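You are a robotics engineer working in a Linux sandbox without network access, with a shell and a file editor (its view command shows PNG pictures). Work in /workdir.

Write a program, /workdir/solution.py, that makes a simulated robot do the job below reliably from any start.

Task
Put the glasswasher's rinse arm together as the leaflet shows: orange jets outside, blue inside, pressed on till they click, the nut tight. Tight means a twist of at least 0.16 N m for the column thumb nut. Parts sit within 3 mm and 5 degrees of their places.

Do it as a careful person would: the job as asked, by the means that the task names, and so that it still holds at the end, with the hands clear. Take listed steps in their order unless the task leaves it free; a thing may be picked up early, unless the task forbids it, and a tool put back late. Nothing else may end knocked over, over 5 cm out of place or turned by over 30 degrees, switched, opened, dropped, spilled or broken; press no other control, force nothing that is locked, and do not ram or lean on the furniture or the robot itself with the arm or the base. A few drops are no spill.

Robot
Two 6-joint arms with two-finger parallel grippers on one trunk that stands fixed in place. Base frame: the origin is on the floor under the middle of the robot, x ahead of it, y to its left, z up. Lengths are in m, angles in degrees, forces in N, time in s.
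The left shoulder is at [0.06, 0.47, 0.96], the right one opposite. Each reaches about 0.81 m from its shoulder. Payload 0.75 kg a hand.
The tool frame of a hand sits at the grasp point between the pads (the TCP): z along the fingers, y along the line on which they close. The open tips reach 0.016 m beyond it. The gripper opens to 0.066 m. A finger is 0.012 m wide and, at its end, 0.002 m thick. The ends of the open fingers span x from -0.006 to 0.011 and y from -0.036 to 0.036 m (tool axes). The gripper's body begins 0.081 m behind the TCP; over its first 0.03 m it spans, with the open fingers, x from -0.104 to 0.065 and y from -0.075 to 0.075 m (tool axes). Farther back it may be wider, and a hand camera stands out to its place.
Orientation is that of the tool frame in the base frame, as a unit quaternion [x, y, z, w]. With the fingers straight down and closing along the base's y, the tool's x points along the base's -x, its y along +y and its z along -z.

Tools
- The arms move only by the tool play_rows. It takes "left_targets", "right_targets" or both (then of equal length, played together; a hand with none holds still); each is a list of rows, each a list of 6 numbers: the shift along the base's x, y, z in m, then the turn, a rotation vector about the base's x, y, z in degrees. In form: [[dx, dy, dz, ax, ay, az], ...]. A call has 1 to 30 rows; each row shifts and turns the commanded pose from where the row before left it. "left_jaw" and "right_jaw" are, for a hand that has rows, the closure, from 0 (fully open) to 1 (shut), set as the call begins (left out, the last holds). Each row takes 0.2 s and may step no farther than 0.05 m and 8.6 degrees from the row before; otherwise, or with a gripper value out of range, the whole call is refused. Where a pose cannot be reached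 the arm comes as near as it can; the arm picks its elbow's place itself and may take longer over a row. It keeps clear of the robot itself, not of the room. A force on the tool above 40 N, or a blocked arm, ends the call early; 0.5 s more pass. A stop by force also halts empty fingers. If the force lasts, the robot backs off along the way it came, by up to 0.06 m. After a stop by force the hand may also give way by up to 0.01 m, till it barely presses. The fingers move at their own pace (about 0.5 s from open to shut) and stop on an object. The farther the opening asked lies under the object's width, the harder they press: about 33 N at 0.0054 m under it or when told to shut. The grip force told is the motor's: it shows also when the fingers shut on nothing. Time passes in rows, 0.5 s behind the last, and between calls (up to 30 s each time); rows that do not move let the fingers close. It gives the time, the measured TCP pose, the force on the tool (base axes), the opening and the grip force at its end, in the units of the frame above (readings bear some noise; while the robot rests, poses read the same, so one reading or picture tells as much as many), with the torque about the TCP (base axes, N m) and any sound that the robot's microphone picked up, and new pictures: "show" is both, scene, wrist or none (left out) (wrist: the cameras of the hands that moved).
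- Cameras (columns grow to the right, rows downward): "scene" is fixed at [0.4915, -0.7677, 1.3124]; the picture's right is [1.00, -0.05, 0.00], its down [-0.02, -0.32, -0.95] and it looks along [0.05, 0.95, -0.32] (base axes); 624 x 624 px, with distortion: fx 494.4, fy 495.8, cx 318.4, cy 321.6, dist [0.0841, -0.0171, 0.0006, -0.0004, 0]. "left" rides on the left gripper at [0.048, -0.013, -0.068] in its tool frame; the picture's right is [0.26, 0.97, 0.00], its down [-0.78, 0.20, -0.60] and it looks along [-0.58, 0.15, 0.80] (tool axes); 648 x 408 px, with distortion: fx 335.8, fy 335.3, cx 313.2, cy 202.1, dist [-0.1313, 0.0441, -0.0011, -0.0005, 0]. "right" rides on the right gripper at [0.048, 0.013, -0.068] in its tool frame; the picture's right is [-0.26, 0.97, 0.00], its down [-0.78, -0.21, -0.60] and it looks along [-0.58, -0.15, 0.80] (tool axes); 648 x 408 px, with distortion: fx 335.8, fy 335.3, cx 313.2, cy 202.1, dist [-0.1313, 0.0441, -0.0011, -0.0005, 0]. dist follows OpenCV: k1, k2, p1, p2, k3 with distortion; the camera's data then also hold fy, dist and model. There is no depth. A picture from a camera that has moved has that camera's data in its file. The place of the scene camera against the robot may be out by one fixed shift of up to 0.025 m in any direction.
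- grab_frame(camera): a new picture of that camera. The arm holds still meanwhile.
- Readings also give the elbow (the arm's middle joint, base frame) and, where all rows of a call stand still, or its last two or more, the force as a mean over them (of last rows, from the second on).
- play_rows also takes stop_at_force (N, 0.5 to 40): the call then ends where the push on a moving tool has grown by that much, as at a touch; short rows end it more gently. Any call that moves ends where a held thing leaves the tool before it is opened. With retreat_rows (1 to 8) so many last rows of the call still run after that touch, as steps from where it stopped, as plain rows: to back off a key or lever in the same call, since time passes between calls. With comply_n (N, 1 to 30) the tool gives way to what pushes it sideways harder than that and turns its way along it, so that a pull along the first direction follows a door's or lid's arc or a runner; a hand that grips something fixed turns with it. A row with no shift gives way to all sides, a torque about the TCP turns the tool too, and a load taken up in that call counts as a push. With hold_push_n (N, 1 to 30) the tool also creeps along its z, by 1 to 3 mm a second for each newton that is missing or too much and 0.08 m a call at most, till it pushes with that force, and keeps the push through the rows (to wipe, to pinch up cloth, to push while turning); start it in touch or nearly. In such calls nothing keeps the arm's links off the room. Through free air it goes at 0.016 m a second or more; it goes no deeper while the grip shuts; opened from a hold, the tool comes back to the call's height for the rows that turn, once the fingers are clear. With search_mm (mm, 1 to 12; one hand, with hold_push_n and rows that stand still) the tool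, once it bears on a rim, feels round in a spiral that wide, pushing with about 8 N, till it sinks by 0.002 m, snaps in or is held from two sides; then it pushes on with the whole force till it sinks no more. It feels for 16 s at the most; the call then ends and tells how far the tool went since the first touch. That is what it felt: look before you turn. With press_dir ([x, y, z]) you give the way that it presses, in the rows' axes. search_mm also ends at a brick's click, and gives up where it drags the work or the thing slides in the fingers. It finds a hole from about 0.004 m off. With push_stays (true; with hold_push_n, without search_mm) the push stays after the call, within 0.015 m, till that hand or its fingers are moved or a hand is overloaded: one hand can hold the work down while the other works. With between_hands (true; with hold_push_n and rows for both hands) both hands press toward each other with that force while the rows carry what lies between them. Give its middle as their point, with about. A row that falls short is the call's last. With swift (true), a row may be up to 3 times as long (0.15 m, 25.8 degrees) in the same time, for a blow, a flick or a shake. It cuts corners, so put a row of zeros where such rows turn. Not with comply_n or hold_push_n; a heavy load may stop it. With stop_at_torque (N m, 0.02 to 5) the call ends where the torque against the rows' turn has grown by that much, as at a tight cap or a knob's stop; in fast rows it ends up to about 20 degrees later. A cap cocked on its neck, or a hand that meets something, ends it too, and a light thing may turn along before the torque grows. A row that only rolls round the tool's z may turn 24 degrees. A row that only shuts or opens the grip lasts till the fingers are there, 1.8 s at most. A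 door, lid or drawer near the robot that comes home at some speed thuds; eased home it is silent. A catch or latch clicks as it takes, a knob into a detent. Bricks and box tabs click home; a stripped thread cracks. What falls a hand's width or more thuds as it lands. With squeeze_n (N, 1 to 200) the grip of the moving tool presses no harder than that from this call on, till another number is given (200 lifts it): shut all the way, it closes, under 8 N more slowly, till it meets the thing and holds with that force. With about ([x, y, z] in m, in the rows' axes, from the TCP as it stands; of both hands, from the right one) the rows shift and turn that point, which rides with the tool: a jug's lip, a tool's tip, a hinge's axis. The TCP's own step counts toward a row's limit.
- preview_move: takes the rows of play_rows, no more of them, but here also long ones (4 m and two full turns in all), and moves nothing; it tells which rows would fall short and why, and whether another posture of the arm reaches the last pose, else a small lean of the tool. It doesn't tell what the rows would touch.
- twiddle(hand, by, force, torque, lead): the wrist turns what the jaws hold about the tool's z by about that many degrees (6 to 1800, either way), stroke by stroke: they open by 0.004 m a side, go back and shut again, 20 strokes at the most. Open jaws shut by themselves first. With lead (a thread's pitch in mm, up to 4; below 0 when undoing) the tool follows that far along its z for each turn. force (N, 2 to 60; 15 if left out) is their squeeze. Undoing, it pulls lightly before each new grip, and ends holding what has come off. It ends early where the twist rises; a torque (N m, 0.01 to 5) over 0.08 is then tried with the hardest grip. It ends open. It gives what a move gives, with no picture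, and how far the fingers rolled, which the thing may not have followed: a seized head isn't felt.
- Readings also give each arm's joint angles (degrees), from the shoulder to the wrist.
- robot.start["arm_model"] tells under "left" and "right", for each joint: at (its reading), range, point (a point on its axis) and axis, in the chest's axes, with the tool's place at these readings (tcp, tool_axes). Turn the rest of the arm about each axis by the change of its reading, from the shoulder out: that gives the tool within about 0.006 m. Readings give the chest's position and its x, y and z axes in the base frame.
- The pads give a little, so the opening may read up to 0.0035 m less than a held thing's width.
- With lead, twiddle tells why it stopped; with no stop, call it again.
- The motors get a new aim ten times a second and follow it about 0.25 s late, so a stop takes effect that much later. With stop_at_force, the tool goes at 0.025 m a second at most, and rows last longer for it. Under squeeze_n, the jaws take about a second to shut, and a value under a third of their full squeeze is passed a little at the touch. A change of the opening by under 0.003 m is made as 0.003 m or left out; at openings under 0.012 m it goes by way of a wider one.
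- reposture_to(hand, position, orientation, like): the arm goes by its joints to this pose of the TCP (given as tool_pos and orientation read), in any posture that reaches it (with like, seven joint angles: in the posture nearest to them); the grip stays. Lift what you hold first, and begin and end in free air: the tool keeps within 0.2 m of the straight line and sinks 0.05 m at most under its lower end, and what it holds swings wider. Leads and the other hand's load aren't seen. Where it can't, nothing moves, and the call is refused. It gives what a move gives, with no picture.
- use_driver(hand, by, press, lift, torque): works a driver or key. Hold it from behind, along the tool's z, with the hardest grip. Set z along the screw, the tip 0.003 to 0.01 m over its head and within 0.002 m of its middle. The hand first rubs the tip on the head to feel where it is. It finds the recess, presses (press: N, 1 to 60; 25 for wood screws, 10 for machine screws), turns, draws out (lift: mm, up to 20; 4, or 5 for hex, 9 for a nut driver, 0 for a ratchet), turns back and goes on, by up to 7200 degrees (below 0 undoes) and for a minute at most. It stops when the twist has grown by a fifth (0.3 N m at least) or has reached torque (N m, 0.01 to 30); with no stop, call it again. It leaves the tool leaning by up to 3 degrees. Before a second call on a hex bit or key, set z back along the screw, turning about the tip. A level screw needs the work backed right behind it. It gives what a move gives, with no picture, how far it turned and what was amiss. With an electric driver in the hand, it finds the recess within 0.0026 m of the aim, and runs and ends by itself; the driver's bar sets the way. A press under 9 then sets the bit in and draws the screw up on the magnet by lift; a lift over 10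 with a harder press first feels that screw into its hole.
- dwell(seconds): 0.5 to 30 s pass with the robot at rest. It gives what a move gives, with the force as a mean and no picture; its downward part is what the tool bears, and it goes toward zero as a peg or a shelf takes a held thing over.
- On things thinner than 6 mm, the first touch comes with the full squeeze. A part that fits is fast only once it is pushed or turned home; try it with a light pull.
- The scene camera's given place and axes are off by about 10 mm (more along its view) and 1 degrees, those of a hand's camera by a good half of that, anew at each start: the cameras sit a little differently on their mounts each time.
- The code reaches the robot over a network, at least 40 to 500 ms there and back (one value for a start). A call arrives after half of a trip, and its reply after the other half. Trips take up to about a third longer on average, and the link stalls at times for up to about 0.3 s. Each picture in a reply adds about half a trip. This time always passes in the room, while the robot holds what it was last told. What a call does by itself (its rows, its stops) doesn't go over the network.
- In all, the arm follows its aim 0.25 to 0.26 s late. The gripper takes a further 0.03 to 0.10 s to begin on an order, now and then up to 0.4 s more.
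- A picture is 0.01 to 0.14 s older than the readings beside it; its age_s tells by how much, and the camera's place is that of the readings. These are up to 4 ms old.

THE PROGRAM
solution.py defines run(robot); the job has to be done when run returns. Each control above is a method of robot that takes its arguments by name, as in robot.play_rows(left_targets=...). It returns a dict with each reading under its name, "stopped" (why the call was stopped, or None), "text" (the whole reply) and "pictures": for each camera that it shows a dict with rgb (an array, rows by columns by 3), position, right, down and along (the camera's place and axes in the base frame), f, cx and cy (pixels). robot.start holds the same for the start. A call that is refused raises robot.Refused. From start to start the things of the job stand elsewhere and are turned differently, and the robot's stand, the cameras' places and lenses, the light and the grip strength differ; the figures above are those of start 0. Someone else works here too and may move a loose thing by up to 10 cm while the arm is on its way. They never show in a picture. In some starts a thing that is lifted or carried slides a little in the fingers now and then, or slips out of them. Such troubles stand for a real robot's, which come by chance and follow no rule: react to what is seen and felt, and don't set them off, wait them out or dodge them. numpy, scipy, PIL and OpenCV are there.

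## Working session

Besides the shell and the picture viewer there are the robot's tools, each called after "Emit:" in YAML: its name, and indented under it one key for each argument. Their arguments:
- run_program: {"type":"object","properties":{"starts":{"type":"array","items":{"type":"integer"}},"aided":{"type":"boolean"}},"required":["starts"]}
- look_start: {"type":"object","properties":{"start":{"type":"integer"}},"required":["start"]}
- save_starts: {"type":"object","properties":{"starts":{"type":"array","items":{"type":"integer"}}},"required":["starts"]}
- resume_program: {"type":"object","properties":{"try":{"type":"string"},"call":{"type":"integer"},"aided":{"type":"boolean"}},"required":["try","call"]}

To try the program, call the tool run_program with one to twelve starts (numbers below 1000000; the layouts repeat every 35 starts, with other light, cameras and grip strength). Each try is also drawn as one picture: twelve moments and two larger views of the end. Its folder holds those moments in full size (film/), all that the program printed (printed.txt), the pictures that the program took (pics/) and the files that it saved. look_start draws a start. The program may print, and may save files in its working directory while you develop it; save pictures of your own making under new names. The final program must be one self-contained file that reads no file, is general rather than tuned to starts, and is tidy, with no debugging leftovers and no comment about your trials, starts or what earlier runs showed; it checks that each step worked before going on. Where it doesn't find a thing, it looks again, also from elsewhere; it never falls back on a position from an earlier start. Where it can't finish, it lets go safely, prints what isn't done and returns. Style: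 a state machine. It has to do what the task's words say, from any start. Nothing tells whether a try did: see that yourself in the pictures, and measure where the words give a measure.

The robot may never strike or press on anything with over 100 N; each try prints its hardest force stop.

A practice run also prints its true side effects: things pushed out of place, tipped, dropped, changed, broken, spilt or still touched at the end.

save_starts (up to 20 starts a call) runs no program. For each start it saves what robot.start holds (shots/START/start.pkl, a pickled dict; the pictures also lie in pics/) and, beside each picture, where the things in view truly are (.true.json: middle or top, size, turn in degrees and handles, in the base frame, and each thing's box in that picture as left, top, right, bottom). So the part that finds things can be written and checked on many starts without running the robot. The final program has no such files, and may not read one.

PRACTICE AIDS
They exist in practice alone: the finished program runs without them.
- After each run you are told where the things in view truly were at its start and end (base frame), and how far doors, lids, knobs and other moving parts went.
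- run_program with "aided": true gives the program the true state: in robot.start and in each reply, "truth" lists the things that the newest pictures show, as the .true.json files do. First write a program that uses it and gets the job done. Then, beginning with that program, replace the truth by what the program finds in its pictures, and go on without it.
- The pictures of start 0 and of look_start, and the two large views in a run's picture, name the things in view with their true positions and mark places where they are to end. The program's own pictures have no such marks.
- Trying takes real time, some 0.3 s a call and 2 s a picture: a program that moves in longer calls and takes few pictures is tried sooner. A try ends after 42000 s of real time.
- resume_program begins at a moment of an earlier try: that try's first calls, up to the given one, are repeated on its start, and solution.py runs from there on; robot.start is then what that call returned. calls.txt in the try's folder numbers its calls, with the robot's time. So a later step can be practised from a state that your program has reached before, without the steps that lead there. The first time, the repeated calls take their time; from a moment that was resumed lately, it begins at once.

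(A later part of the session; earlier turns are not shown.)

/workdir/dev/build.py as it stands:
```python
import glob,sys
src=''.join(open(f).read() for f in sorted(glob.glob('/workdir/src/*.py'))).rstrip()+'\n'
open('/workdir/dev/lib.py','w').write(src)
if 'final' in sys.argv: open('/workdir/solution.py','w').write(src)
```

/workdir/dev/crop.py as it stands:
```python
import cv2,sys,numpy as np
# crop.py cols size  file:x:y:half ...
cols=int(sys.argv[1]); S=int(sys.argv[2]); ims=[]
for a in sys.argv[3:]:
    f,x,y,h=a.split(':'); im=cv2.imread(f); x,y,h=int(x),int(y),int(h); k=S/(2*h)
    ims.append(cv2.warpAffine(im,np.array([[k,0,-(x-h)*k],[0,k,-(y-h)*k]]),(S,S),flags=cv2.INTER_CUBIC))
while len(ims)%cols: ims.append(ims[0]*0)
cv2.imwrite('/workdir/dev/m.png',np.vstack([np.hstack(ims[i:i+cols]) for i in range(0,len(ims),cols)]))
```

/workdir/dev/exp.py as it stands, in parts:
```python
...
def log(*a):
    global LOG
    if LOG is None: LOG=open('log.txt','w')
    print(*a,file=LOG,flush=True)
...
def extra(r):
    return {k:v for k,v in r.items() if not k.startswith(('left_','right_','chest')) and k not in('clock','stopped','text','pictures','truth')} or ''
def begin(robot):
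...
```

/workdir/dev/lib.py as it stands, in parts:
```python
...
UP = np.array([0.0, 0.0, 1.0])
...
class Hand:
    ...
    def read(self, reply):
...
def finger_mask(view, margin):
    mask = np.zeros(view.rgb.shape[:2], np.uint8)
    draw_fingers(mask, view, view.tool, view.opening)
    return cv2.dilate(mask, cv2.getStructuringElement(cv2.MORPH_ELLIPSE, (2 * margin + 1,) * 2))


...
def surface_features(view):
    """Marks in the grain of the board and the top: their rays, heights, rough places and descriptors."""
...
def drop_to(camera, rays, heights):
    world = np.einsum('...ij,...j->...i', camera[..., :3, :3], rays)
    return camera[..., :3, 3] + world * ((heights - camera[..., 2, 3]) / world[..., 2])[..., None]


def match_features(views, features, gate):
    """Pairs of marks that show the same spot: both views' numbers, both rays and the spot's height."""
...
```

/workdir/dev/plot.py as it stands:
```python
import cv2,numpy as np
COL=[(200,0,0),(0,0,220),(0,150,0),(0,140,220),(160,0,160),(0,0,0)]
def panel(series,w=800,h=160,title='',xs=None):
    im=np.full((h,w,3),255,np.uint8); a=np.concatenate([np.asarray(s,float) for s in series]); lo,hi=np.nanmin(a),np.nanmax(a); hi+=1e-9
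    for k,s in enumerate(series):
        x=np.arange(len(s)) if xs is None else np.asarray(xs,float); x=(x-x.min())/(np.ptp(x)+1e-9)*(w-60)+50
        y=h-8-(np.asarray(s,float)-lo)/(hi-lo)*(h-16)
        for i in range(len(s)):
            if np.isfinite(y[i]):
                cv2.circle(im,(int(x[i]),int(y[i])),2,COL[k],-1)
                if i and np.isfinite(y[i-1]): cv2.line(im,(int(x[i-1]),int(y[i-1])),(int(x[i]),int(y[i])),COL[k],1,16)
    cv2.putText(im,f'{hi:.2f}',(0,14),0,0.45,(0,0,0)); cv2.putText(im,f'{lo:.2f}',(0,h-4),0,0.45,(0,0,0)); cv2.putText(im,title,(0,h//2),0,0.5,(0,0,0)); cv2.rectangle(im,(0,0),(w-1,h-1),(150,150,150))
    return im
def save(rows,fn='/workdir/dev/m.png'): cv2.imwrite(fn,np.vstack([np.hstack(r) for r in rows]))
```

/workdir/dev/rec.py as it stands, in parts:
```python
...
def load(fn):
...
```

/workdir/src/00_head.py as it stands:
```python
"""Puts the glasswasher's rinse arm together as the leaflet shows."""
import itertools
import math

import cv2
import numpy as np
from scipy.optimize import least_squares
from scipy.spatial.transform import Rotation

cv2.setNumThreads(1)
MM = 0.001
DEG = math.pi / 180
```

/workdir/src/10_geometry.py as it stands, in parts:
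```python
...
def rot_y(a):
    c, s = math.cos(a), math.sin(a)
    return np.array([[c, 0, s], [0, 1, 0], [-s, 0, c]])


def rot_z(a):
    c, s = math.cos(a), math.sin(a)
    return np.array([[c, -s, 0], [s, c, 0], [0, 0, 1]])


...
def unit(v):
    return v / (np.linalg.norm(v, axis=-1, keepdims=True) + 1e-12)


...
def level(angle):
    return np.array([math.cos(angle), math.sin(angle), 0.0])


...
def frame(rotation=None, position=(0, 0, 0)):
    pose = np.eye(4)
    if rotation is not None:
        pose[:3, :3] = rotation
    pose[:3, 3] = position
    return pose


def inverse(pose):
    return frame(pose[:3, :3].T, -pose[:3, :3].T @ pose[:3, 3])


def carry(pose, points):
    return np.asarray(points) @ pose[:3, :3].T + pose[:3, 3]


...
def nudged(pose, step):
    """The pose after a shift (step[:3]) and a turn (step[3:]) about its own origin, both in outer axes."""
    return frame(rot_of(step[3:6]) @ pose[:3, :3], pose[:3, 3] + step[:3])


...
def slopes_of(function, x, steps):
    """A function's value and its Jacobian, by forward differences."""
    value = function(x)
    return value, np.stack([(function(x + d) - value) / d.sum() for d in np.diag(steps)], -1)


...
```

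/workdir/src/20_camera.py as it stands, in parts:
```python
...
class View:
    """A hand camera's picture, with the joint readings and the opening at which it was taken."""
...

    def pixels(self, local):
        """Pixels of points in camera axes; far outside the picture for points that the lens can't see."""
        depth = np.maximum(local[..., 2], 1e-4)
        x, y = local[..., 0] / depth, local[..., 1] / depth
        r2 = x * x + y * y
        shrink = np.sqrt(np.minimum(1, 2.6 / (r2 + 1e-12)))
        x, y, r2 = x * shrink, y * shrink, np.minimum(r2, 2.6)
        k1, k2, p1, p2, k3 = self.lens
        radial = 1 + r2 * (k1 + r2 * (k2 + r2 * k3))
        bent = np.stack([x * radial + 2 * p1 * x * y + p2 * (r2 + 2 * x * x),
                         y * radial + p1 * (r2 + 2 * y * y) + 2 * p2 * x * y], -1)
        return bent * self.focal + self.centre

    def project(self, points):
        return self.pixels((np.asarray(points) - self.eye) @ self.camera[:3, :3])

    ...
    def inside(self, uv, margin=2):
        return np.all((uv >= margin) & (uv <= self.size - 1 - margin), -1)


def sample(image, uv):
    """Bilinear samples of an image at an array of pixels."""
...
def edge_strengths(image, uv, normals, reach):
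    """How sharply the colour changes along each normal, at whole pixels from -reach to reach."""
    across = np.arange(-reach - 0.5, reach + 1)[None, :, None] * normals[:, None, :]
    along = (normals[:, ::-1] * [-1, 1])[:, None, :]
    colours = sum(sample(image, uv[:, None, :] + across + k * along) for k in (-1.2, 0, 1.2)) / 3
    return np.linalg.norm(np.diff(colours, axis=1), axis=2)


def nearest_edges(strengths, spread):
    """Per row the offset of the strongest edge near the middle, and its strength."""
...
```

View /workdir/dev/m.png

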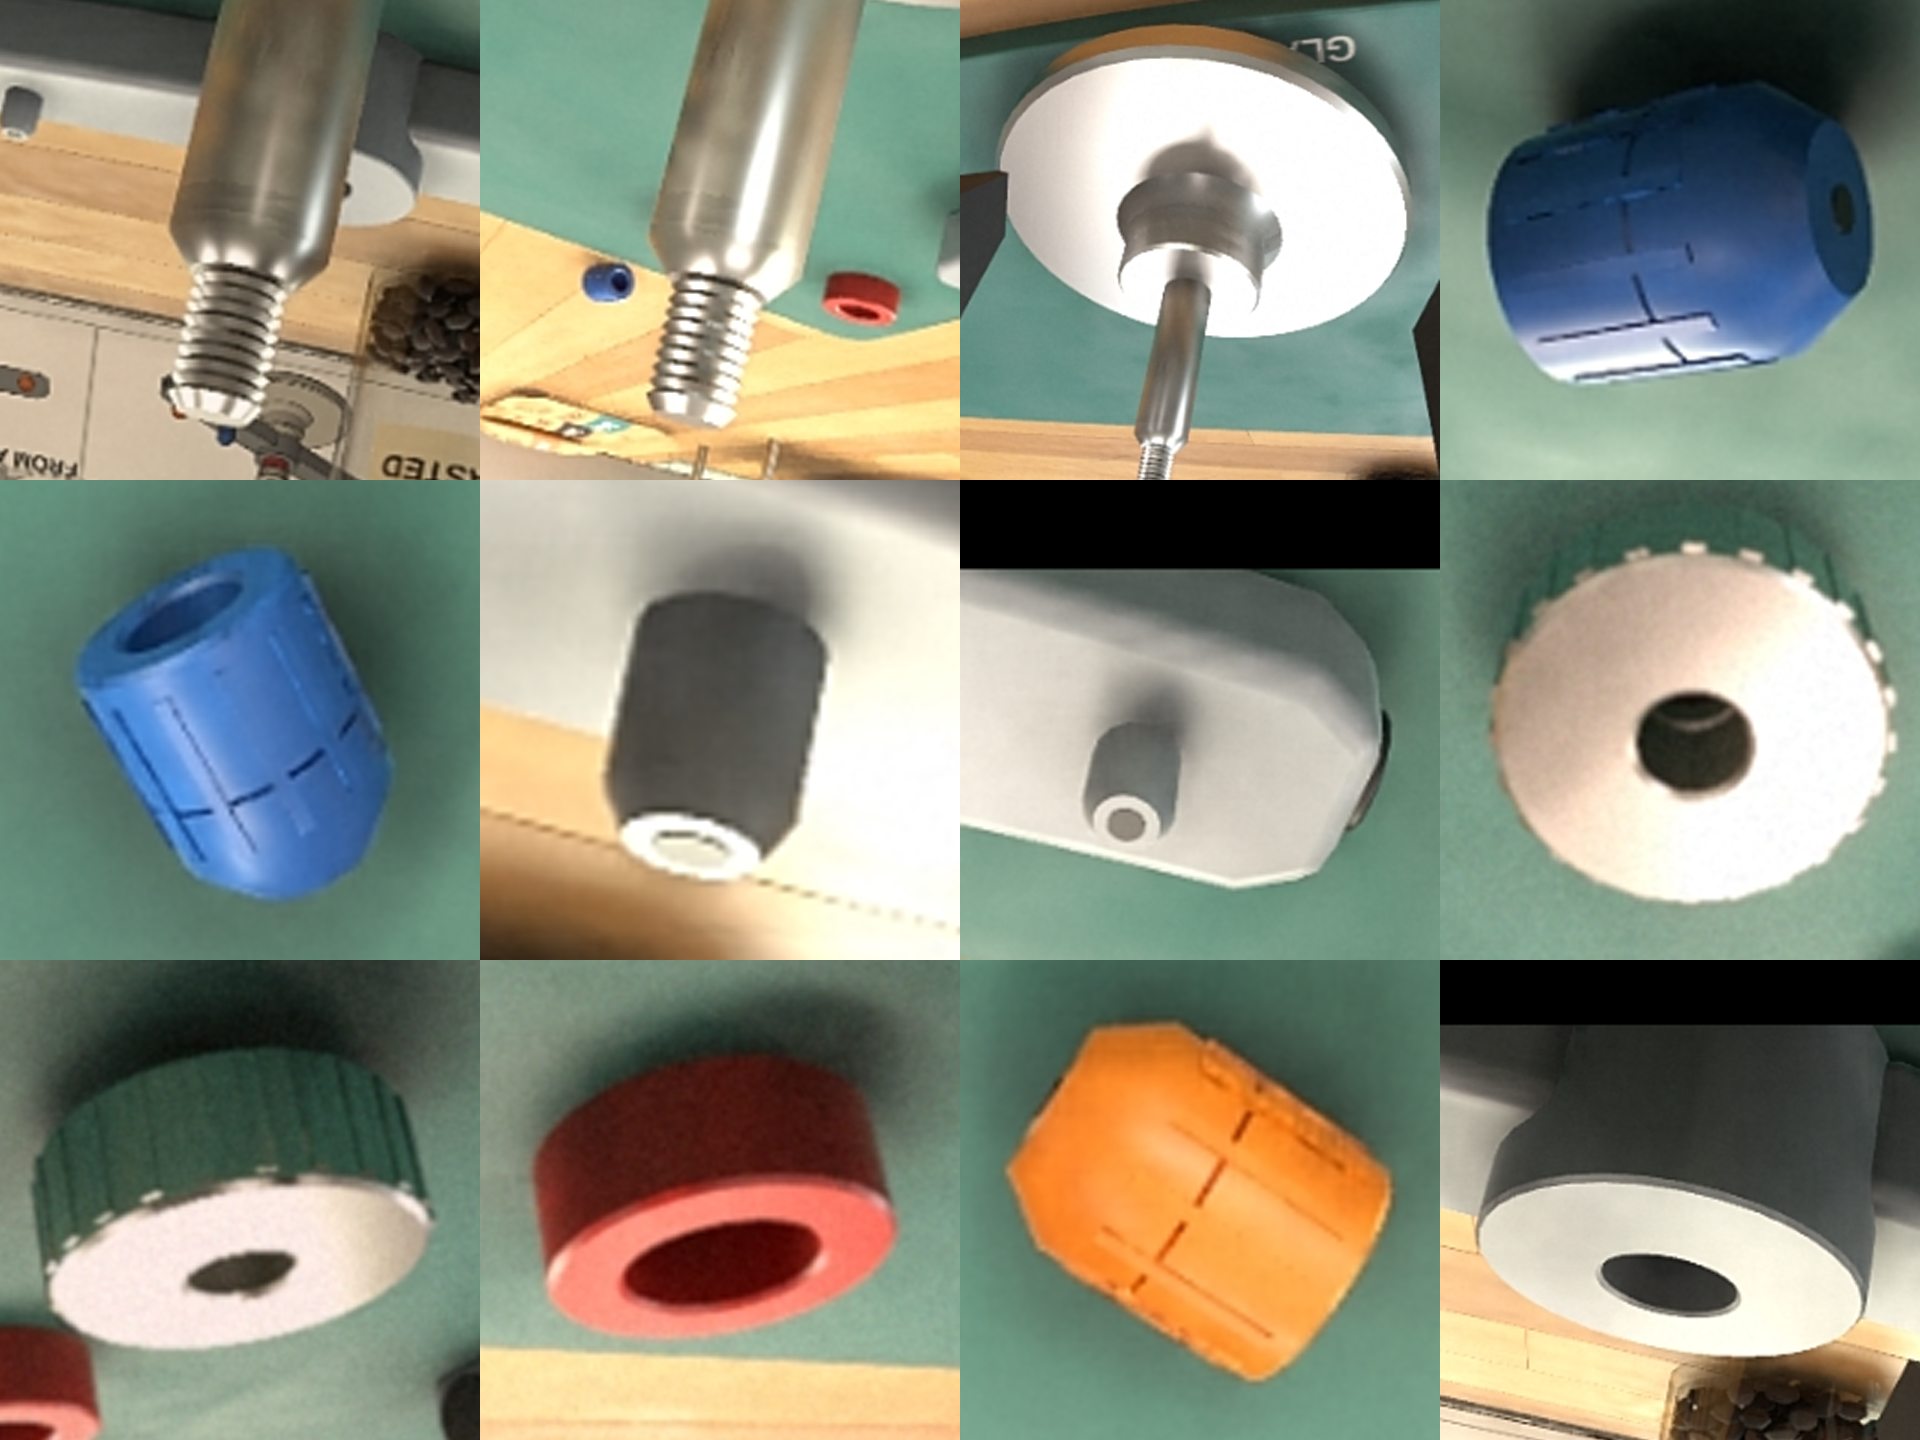

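```bash
cd /workdir && cat > src/50_shapes.py <<'E'
# ------------------------------------------------------------------ the parts' shapes

class Turned:
    """A round piece, from the (radius, height) corners of its section in mm; a third entry marks a soft corner."""

    def __init__(self, corners, x=0.0):
        self.corners = np.array([c[:2] for c in corners], float) * MM
        self.sharp = [c[0] > 0 and len(c) == 2 for c in corners]
        self.origin = np.array([x, 0, 0])
        self.radius = self.corners[:, 0].max()
        self.low, self.high = self.corners[:, 1].min(), self.corners[:, 1].max()
        self.grain = 0.1 * MM
        self.first = np.array([-8 * self.grain, self.low - 8 * self.grain])
        cells = np.round((self.corners - self.first) / self.grain).astype(np.int32)
        cells[self.corners[:, 0] == 0, 0] = 0
        section = cv2.fillPoly(np.zeros(cells.max(0)[::-1] + 9, np.uint8), [cells], 1)
        self.core = cv2.erode(section, np.ones((5, 5))) > 0

    def contains(self, points):
        p = points - self.origin
        column = np.minimum((np.hypot(p[..., 0], p[..., 1]) - self.first[0]) / self.grain, self.core.shape[1] - 1)
        row = np.clip((p[..., 2] - self.first[1]) / self.grain, 0, self.core.shape[0] - 1)
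        return self.core[row.astype(int), column.astype(int)]

    def rim(self, radius, height, count):
        angles = (np.arange(count) + 0.5) * 2 * math.pi / count
        c, s = np.cos(angles), np.sin(angles)
        return np.c_[radius * c, radius * s, np.full(count, height)] + self.origin, np.c_[-s, c, 0 * c]

    def edges(self, eye):
        """Points and tangents along the rims and along the flanks as seen from the eye."""
        found = [self.rim(r, z, int(np.clip(r / (0.45 * MM), 14, 56)))
                 for (r, z), sharp in zip(self.corners, self.sharp) if sharp]
        ex, ey, ez = eye - self.origin
        for (r0, z0), (r1, z1) in zip(self.corners, self.corners[1:]):
            if z1 - z0 < 1.5 * MM:
                continue
            cosine = (r0 + (r1 - r0) / (z1 - z0) * (ez - z0)) / max(math.hypot(ex, ey), 1e-6)
            for sign in (-1, 1) if abs(cosine) < 1 else ():
                out = level(math.atan2(ey, ex) + sign * math.acos(cosine))
                found.append(line_points(out * r0 + UP * z0 + self.origin, out * r1 + UP * z1 + self.origin, 2 * MM))
        return found

    def skin(self):
        return np.vstack([self.rim(r, z, 20)[0] for r, z in self.corners])


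class Bar:
    """A flat piece, from the corners of its convex outline and its bottom and top, all in mm."""

    def __init__(self, outline, low, high):
        self.outline, self.low, self.high = np.array(outline, float) * MM, low * MM, high * MM
        self.outward = unit(np.roll(self.outline, -1, 0) - self.outline)[:, ::-1] * [1, -1]

    def contains(self, points):
        beyond = points[..., :2] @ self.outward.T - (self.outward * self.outline).sum(1)
        return (beyond.max(-1) < -0.3 * MM) & (points[..., 2] > self.low + 0.3 * MM) & (points[..., 2] < self.high - 0.3 * MM)

    def edges(self, eye):
        return [line_points(np.r_[a, z], np.r_[b, z], 5 * MM) for z in (self.low, self.high)
                for a, b in zip(self.outline, np.roll(self.outline, -1, 0))]

    def skin(self):
        return np.vstack([points for points, _ in self.edges(None)])


def line_points(a, b, spacing):
    count = int(np.clip(np.linalg.norm(b - a) / spacing, 2, 40))
    return a + ((np.arange(count) + 0.5) / count)[:, None] * (b - a), np.tile(unit(b - a), (count, 1))


class Shape:
    """A part's pieces, about its middle, with z along its axis."""

    def __init__(self, *pieces):
        self.pieces = pieces
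        self.skin = np.vstack([piece.skin() for piece in pieces])
        self.low, self.high = self.skin[:, 2].min(), self.skin[:, 2].max()
        self.radius = np.hypot(self.skin[:, 0], self.skin[:, 1]).max()

    def hides(self, points, eye):
        """Which of these points (in the part's axes) the part hides from the eye."""
        steps = np.r_[0.6, 1.2, 2, 3, 4.5, 6, 8, 10:50:3, 50:130:6] * MM
        along = points[:, None] + unit(eye - points)[:, None] * steps[:, None]
        return np.any([piece.contains(along).any(1) for piece in self.pieces], 0)

    def edges(self, eye):
        return [np.vstack(column) for column in zip(*(edge for piece in self.pieces for edge in piece.edges(eye)))]


def washer(radius, bore, height):
    return Shape(Turned([(bore, -height / 2), (radius, -height / 2), (radius, height / 2), (bore, height / 2)]))


BOSS_TOP = 0.032
COLUMN = Shape(Turned([(0, 0), (64, 0, 'soft'), (64, 7), (62, 9), (24, 10, 'soft'), (19, 17, 'soft'), (19, 31), (7, 32, 'soft'),
                       (7, 82, 'soft'), (4, 86, 'soft'), (4, 95.7, 'soft'), (3, 97), (0, 97)]))
RING = washer(17, 7.4, 12)
COLLAR = washer(13, 7.4, 10)
NUT = washer(14.7, 4.2, 15)
JET = Shape(Turned([(0, 0), (4, 0, 'soft'), (4.2, -10), (7.9, -10), (8, 5, 'soft'), (4.5, 10), (0, 10)]))
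SPIGOTS = (-0.128, -0.065, 0.065, 0.128)
ARM = Shape(Turned([(7.4, 0, 'soft'), (21, 0), (21, 27), (7.4, 27)]),
            Bar([(-145, -8), (-138, -15), (138, -15), (145, -8), (145, 8), (138, 15), (-138, 15), (-145, 8)], 0, 16),
            *(Turned([(0, 16), (3.75, 16), (3.75, 23.5, 'soft'), (2.8, 25), (0, 25)], x) for x in SPIGOTS))


# ------------------------------------------------------------------ fitting a shape to pictures

def freedom(shift, tilt=0.0, turn=0.0, rise=None, axes=np.eye(3)):
    """The spreads of a pose along and about some axes, as columns of steps: sideways, tilting, turning, rising."""
    spreads = [shift, shift, shift if rise is None else rise, tilt, tilt, turn]
    return (np.kron(np.eye(2), axes) * spreads)[:, np.nonzero(spreads)[0]]


def seen_edges(shape, pose, view, others=()):
    """The shape's edges that the view shows: their points (part axes), pixels and normals in the picture."""
    eye = carry(inverse(pose), view.eye)
    points, tangents = shape.edges(eye)
    uv = view.project(carry(pose, points))
    keep = view.inside(uv, 3) & (sample(view.hidden, uv) == 0)
    keep[keep] = ~shape.hides(points[keep], eye)
    for other, other_pose in others:
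        into = inverse(other_pose)
        keep[keep] = ~other.hides(carry(into @ pose, points[keep]), carry(into, view.eye))
    points, uv = points[keep], uv[keep]
    return points, uv, unit(view.project(carry(pose, points + 1e-4 * tangents[keep])) - uv)[:, ::-1] * [-1, 1]


class Fit:
    """A shape's pose that best matches the edges in some views, starting from a guess with given freedom."""

    def __init__(self, shape, guess, free, views, others=(), reaches=(12, 8, 5, 3, 3)):
        self.shape, self.guess, self.free, self.views, self.others = shape, guess, free, views, others
        self.x = np.zeros(free.shape[1])
        self.score, self.count, self.doubt = 0.0, 0, np.full(6, np.inf)
        for reach in reaches:
            if not self.improve(reach):
                return
        self.judge()

    @property
    def pose(self):
        return nudged(self.guess, self.free @ self.x)

    def matches(self, reach):
        pose = self.pose
        for view in self.views:
            points, uv, normals = seen_edges(self.shape, pose, view, self.others)
            if len(points):
                offsets, strengths = nearest_edges(edge_strengths(view.tones, uv, normals, reach + 1), 0.6 * reach)
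                yield view, points, uv + offsets[:, None] * normals, normals, offsets, strengths

    def improve(self, reach):
        matches = list(self.matches(reach))
        if not matches:
            return False

        def misfits(x):
            pose = nudged(self.guess, self.free @ x)
            return np.concatenate([((view.project(carry(pose, points)) - found) * normals).sum(1)
                                   for view, points, found, normals, _, _ in matches])

        value, slopes = slopes_of(misfits, self.x, np.full(len(self.x), 1e-3))
        trust = np.concatenate([np.clip((m[5] - 3) / 15, 0, 1) for m in matches])
        scale, step = 0.25 * reach, np.zeros(len(self.x))
        for widen in (3, 2, 1.4, 1, 1):
            weights = trust / (1 + ((value + slopes @ step) / (scale * widen)) ** 2) ** 2 / (2 * scale) ** 2
            normal = slopes.T @ (slopes * weights[:, None]) + np.eye(len(step))
            step = -np.linalg.solve(normal, slopes.T @ (weights * value) + self.x)
        self.x = self.x + step
        self.doubt = np.sqrt(np.diag(self.free @ np.linalg.inv(normal) @ self.free.T))
        return True

    def judge(self):
        """The score is the share of the shape's visible edges that the pictures bear out."""
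        support = [np.clip((m[5] - 3) / 10, 0, 1) * np.exp(-0.5 * (m[4] / 1.2) ** 2) for m in self.matches(3)]
        self.count = sum(map(len, support))
        self.score = float(sum(s.sum() for s in support) / (self.count + 5))


E
python - <<'E'
s=open('/workdir/src/20_camera.py').read()
s=s.replace('''    def pixels(self, local):''','''    @functools.cached_property
    def hidden(self):
        return finger_mask(self, 3)

    @functools.cached_property
    def tones(self):
        return cv2.GaussianBlur(self.rgb, (0, 0), 0.6).astype(np.float32)

    def pixels(self, local):''',1)
open('/workdir/src/20_camera.py','w').write(s)
s=open('/workdir/src/00_head.py').read()
s=s.replace('import itertools','import functools\nimport itertools')
open('/workdir/src/00_head.py','w').write(s)
E
python dev/build.py
cat > dev/ov.py <<'E'
from exp import *
def overlay(view,items,S=480,half=None,centre=None):
    uvs=[seen_edges(sh,T,view,[o for o in items if o[0] is not sh or o[1] is not T])[1] for sh,T in items]
    a=uvs[0] if len(uvs[0]) else view.project(items[0][1][:3,3])[None]
    c=(a.min(0)+a.max(0))/2 if centre is None else view.project(centre); h=half or max(20,np.ptp(a,axis=0).max()*0.62); k=S/(2*h)
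    im=cv2.warpAffine(view.rgb[:,:,::-1],np.array([[k,0,-(c[0]-h)*k],[0,k,-(c[1]-h)*k]]),(S,S),flags=cv2.INTER_CUBIC)
    for uv,col in zip(uvs,[(255,0,255),(0,255,255),(255,255,0),(0,255,0)]*3):
        for p in (uv-c+h)*k: cv2.circle(im,(int(round(p[0]*4)),int(round(p[1]*4))),7,col,-1,16,2)
    return im
def sheet(ims,cols=4,fn='/workdir/dev/m.png'):
    ims=list(ims)
    while len(ims)%cols: ims.append(ims[0]*0)
    cv2.imwrite(fn,np.vstack([np.hstack(ims[i:i+cols]) for i in range(0,len(ims),cols)]))
def views_of(run,tag='survey'):
    x=pickle.load(open(f'{run}/ck_{tag}.pkl','rb'))[1]; V={}
    for i,(n,kw,r,dt) in enumerate(load(f'{run}/log.pkl')):
        for h in (x.L,x.R):
            if h.side in (r.get('pictures') or {}): h.read(r); v=View(h,r['pictures'][h.side]); v.truth=r.get('truth'); V[i,h.side[0]]=v
    return x,V
def label(im,t): cv2.putText(im,t,(4,16),0,0.5,(0,0,0),3); cv2.putText(im,t,(4,16),0,0.5,(255,255,255),1); return im
E
cat > dev/t1.py <<'E'
from ov import *
x,V=views_of('runs/006_start5'); ims=[]
def go(sh,T,free,ks,show,**o):
    t=time.time(); f=Fit(sh,T,free,[V[k] for k in ks],**o); print(f.pose[:3,3]*1000,f.pose[:3,2],round(f.score,2),f.count,f.doubt*np.r_[[1000]*3,[57.3]*3],round(time.time()-t,3))
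    for k in show: ims.append(overlay(V[k],[(sh,f.pose)]))
    return f
l=lambda *a:[(k,'l') for k in a]; r=lambda *a:[(k,'r') for k in a]
go(COLUMN,frame(None,[0.43,0.09,0.912]),freedom(0.005),l(7,8,10,11,12,13,14,15,16,17),l(10,7,15,16))
go(ARM,frame(rot_z(-1.57),[0.548,0.09,0.912]),freedom(0.005,turn=0.05),l(7,8,10,11,12,13),l(10,7,13,12))
go(NUT,frame(None,[0.5,-0.128,0.9195]),freedom(0.005),r(46,47,48,49,50),r(47,50))
go(COLLAR,frame(None,[0.557,-0.128,0.917]),freedom(0.005),r(47,49,51,52),r(51,52))
go(RING,frame(None,[0.431,0.345,0.918]),freedom(0.005),l(20,23,25,27),l(23,25))
for k in (25,26):
    f=max([Fit(JET,frame(rot_z(a)@rot_y(1.57),[0.44,0.25,0.92]),freedom(0.01,turn=0.5,rise=0.0005),l(k) and [V[k,'l']],reaches=(25,16,12,8,5,3,3)) for a in np.arange(8)*0.785],key=lambda f:f.score); print(f.score,f.pose[:3,3]); ims.append(overlay(V[k,'l'],[(JET,f.pose)]))
sheet(ims)
E
cd /workdir && PYTHONPATH=dev python dev/t1.py
```

```text
Traceback (most recent call last):
  File "/workdir/dev/t1.py", line 1, in <module>
    from ov import *
  File "/workdir/dev/ov.py", line 1, in <module>
    from exp import *
  File "/workdir/dev/exp.py", line 4, in <module>
    from lib import *; from rec import Rec,load
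    ^^^^^^^^^^^^^^^^^
  File "/workdir/dev/lib.py", line 6, in <module>
    import cv2
ModuleNotFoundError: No module named 'cv2'
```

View /workdir/dev/m.png

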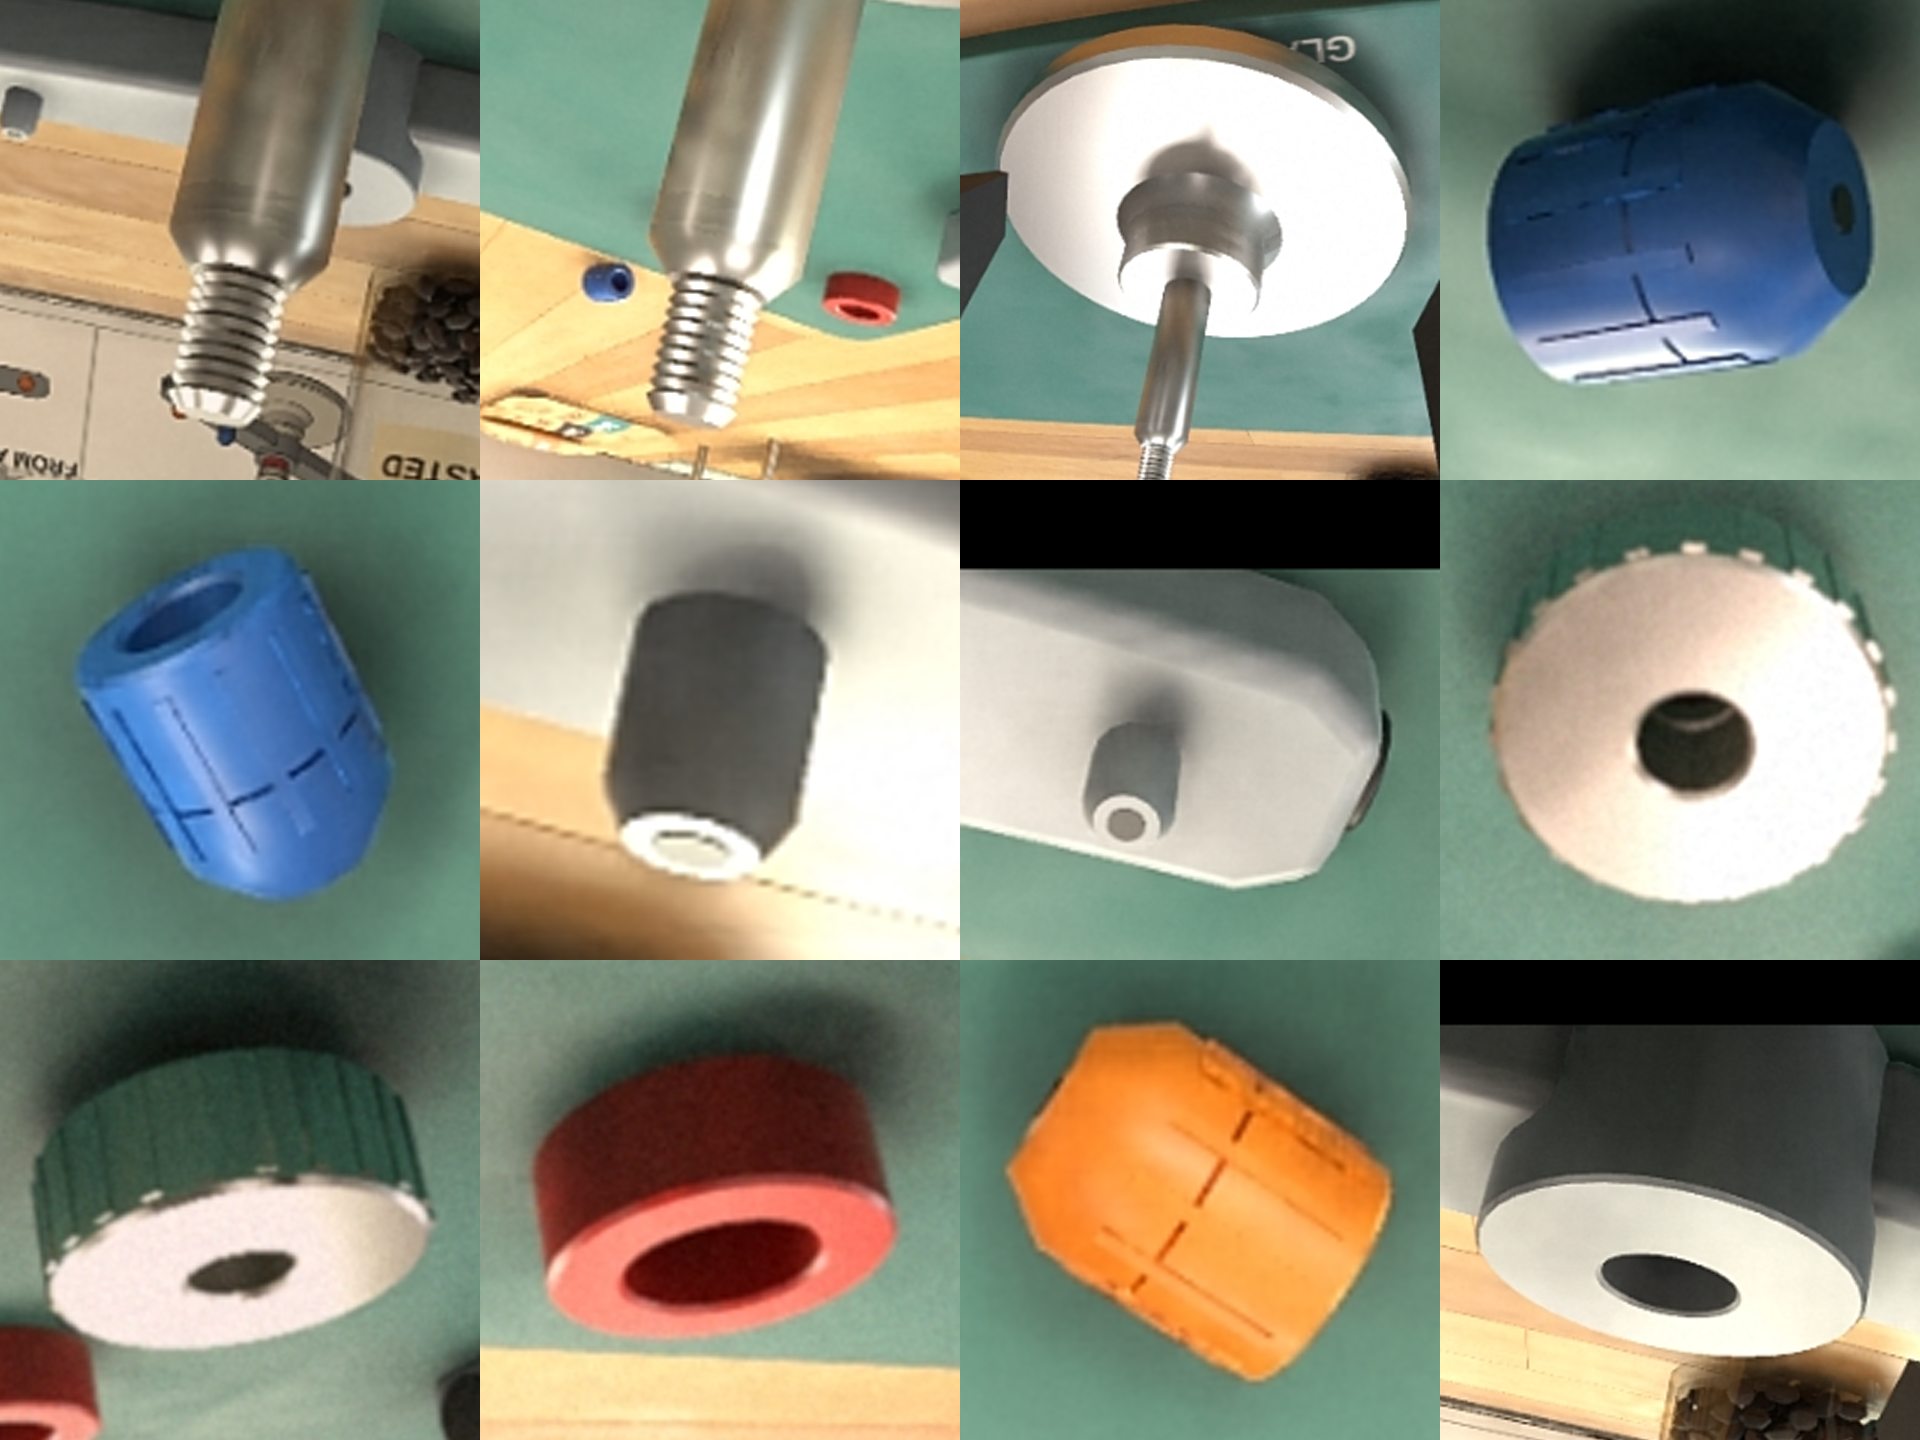

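```bash
cd /workdir && python dev/t1.py
```

```text
[424.43  89.72 914.71] [0. 0. 1.] 0.55 1410 [0.05 0.05 0.1  0.   0.   0.  ] 0.215
[544.29  90.29 909.62] [0. 0. 1.] 0.57 1489 [0.17 0.09 0.19 0.   0.   0.08] 0.292
[ 497.49 -125.99  918.14] [0. 0. 1.] 0.26 378 [0.2  0.11 0.18 0.   0.   0.  ] 0.087
[ 558.37 -128.23  915.52] [0. 0. 1.] 0.22 285 [0.31 0.18 0.24 0.   0.   0.  ] 0.053
[432.86 347.85 916.14] [0. 0. 1.] 0.18 281 [0.17 0.36 0.31 0.   0.   0.  ] 0.07
0.7646624352584748 [0.44 0.25 0.92]
0.5973894538573427 [0.43 0.25 0.92]
```

View /workdir/dev/m.png

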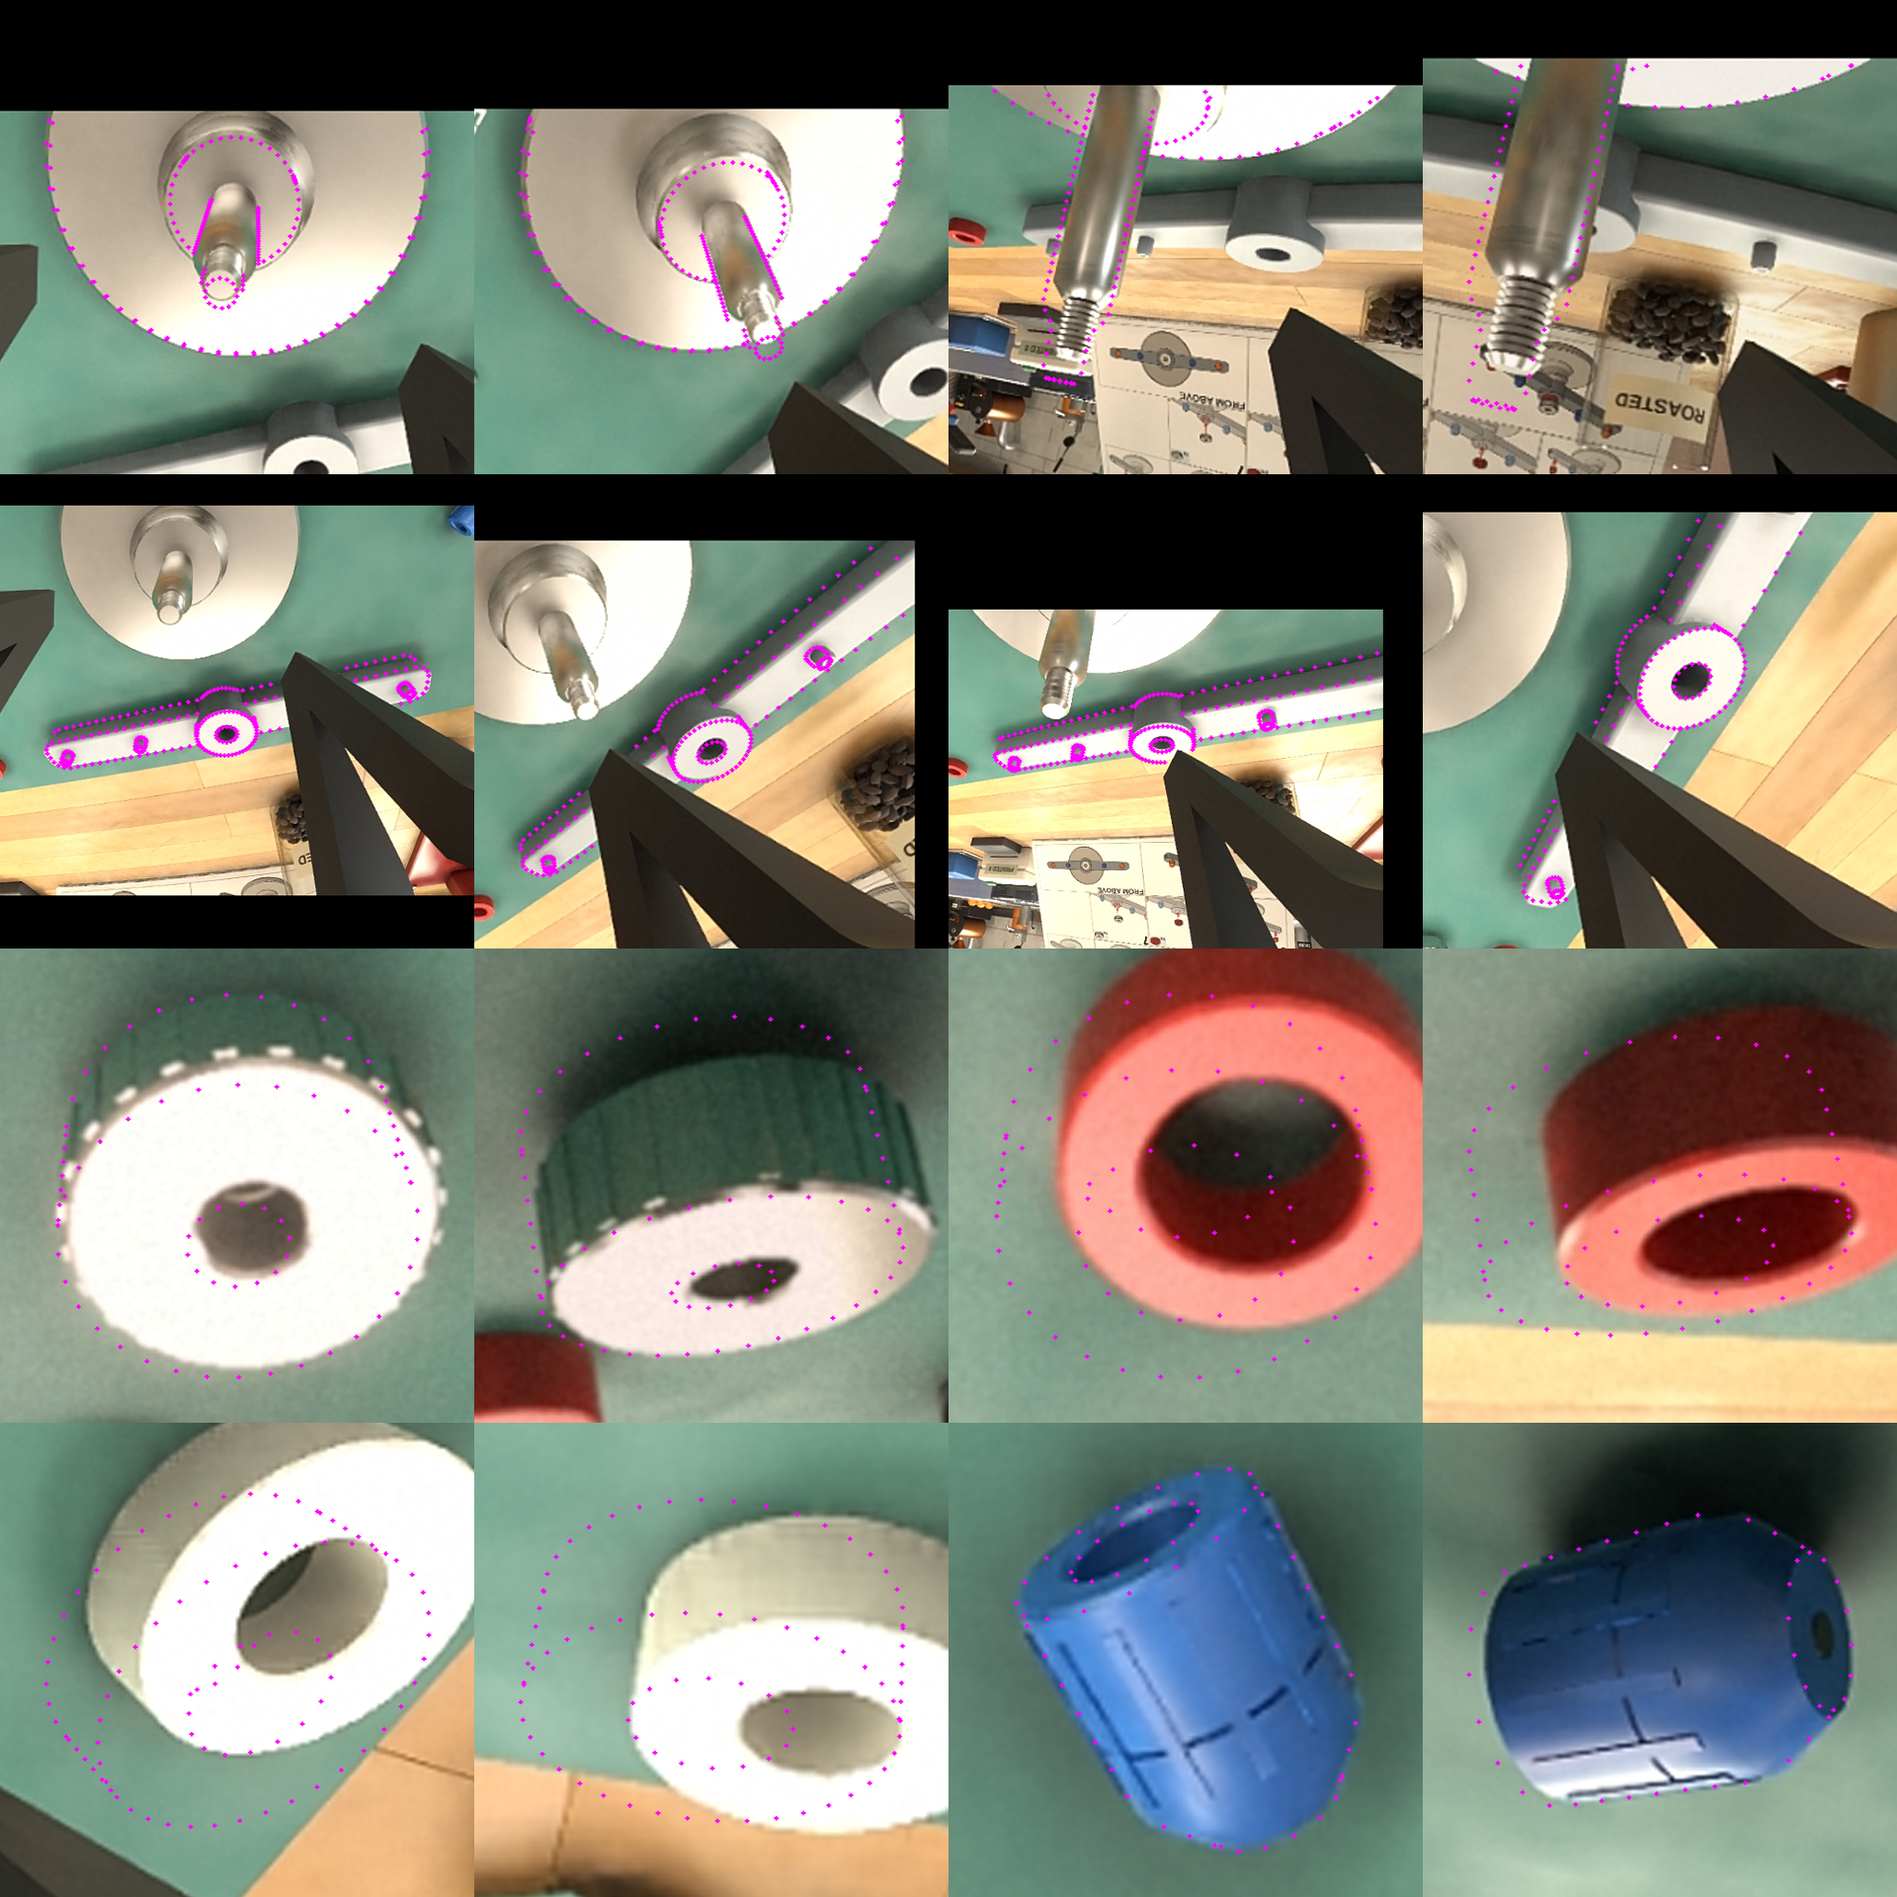

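```bash
cd /workdir && cat > dev/t2.py <<'E'
from ov import *
import lib
x,V=views_of(sys.argv[1]); H=[x.L,x.R]
keys=[k for k in V if 1<=k[0]<=8]; views=[V[k] for k in keys]
F=[surface_features(v) for v in views]; print([f and len(f[1]) for f in F])
first,second,r1,r2,hts=match_features(views,F,0.008)
cams=np.array([v.camera for v in views]); d=(drop_to(cams[first],r1,hts)-drop_to(cams[second],r2,hts))[:,:2]*1000
for a,b in sorted(set(zip(first,second))):
    m=(first==a)&(second==b); print(keys[a],keys[b],m.sum(),(hts[m]>0.905).sum(),np.median(d[m],0),np.median(np.abs(d[m]-np.median(d[m],0)),0))
E
python dev/t2.py runs/006_start5
```

```text
[1100, 1100, 1100, 1100, 1100, 1100, 1100, 1100, 1100, 1100, 1100, 1100, 1100, 1100, 1100, 1100]
(1, 'l') (2, 'l') 84 5 [ 0.46 -0.22] [0.49 0.43]
(1, 'l') (3, 'l') 85 5 [0.31 0.14] [0.43 0.57]
(1, 'l') (4, 'l') 46 0 [-0.16 -0.23] [0.44 0.59]
(1, 'l') (5, 'l') 39 10 [-0.2   0.11] [0.48 0.54]
(1, 'l') (6, 'l') 36 3 [ 0.55 -0.68] [0.44 0.55]
(1, 'r') (5, 'r') 9 8 [0.07 0.23] [1.1  1.31]
(1, 'r') (7, 'l') 14 11 [0.62 0.85] [0.6  0.48]
(2, 'l') (3, 'l') 109 12 [-0.21  0.02] [0.33 0.54]
(2, 'l') (4, 'l') 79 5 [-0.43 -0.28] [0.49 0.49]
(2, 'l') (5, 'l') 66 35 [-0.17 -0.46] [0.57 0.66]
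(2, 'l') (6, 'l') 64 25 [-0.15 -0.28] [0.43 0.59]
(2, 'r') (4, 'r') 48 5 [ 0.03 -0.17] [0.57 0.9 ]
(2, 'r') (5, 'r') 15 13 [0.31 0.86] [1.15 0.94]
(2, 'r') (6, 'l') 8 2 [-0.7   3.21] [0.95 2.2 ]
(2, 'r') (7, 'l') 21 2 [ 0.12 -0.71] [0.37 1.04]
(2, 'r') (7, 'r') 12 0 [ 0.38 -0.54] [0.5  0.78]
(2, 'r') (8, 'l') 28 3 [-0.17  1.37] [0.43 0.98]
(2, 'r') (8, 'r') 8 0 [-0.47 -0.56] [0.57 1.43]
(3, 'l') (4, 'l') 92 1 [-0.19 -0.13] [0.35 0.49]
(3, 'l') (5, 'l') 34 16 [-0.04  0.68] [0.57 1.1 ]
(3, 'l') (6, 'l') 26 24 [-1.09  1.06] [0.96 1.41]
(3, 'l') (8, 'l') 15 4 [0.4  0.19] [0.35 0.77]
(3, 'r') (4, 'r') 50 5 [-0.16  0.21] [0.43 0.72]
(3, 'r') (5, 'r') 28 0 [-0.21 -0.23] [0.64 0.8 ]
(3, 'r') (6, 'r') 37 1 [-0.27  0.11] [0.61 0.92]
(3, 'r') (7, 'l') 22 2 [-0.15 -0.9 ] [0.73 1.34]
(3, 'r') (7, 'r') 54 0 [-0.36 -0.48] [0.49 0.88]
(3, 'r') (8, 'r') 56 2 [-0.42  0.21] [0.42 0.68]
(4, 'l') (5, 'l') 57 9 [-0.42  0.47] [0.39 0.9 ]
(4, 'l') (6, 'l') 64 11 [-0.05  0.08] [0.41 0.73]
(4, 'l') (8, 'l') 10 1 [1.02 0.07] [0.27 2.01]
(4, 'r') (5, 'r') 28 4 [ 0.08 -0.13] [0.45 0.87]
(4, 'r') (6, 'l') 12 3 [0.07 1.66] [1.08 1.53]
(4, 'r') (6, 'r') 18 4 [-0.19  0.9 ] [0.38 0.59]
(4, 'r') (7, 'l') 27 2 [0.26 0.13] [0.44 0.82]
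(4, 'r') (7, 'r') 47 0 [ 0.03 -0.09] [0.42 0.71]
(4, 'r') (8, 'l') 15 1 [-0.59  1.18] [0.78 1.09]
(4, 'r') (8, 'r') 37 6 [-0.81  0.2 ] [0.55 0.64]
(5, 'l') (6, 'l') 68 30 [ 0.12 -0.52] [0.54 0.69]
(5, 'l') (7, 'l') 15 1 [ 1.35 -1.56] [0.24 0.58]
(5, 'l') (8, 'l') 69 19 [0.37 0.22] [0.46 0.77]
(5, 'r') (6, 'r') 45 4 [-0.19  0.3 ] [0.46 0.78]
(5, 'r') (7, 'l') 24 9 [-0.17 -0.6 ] [0.59 0.77]
(5, 'r') (7, 'r') 19 0 [0.19 0.63] [0.67 0.64]
(5, 'r') (8, 'l') 8 4 [0.06 1.14] [0.33 0.71]
(5, 'r') (8, 'r') 47 0 [0.09 0.2 ] [0.51 0.89]
(6, 'l') (7, 'l') 11 4 [ 0.28 -1.42] [0.86 0.8 ]
(6, 'l') (8, 'l') 14 6 [ 0.48 -0.59] [0.65 0.92]
(6, 'r') (7, 'l') 24 3 [ 0.35 -0.49] [0.41 0.84]
(6, 'r') (7, 'r') 30 0 [ 0.22 -0.16] [0.35 0.63]
(6, 'r') (8, 'r') 95 1 [ 0.14 -0.09] [0.45 0.82]
(7, 'l') (7, 'r') 21 0 [0.18 0.92] [0.59 0.68]
(7, 'l') (8, 'l') 25 3 [-0.32  1.12] [0.33 0.91]
(7, 'l') (8, 'r') 16 2 [-0.18  0.89] [0.88 0.69]
(7, 'r') (8, 'r') 35 0 [-0.27 -0.46] [0.43 0.85]
```

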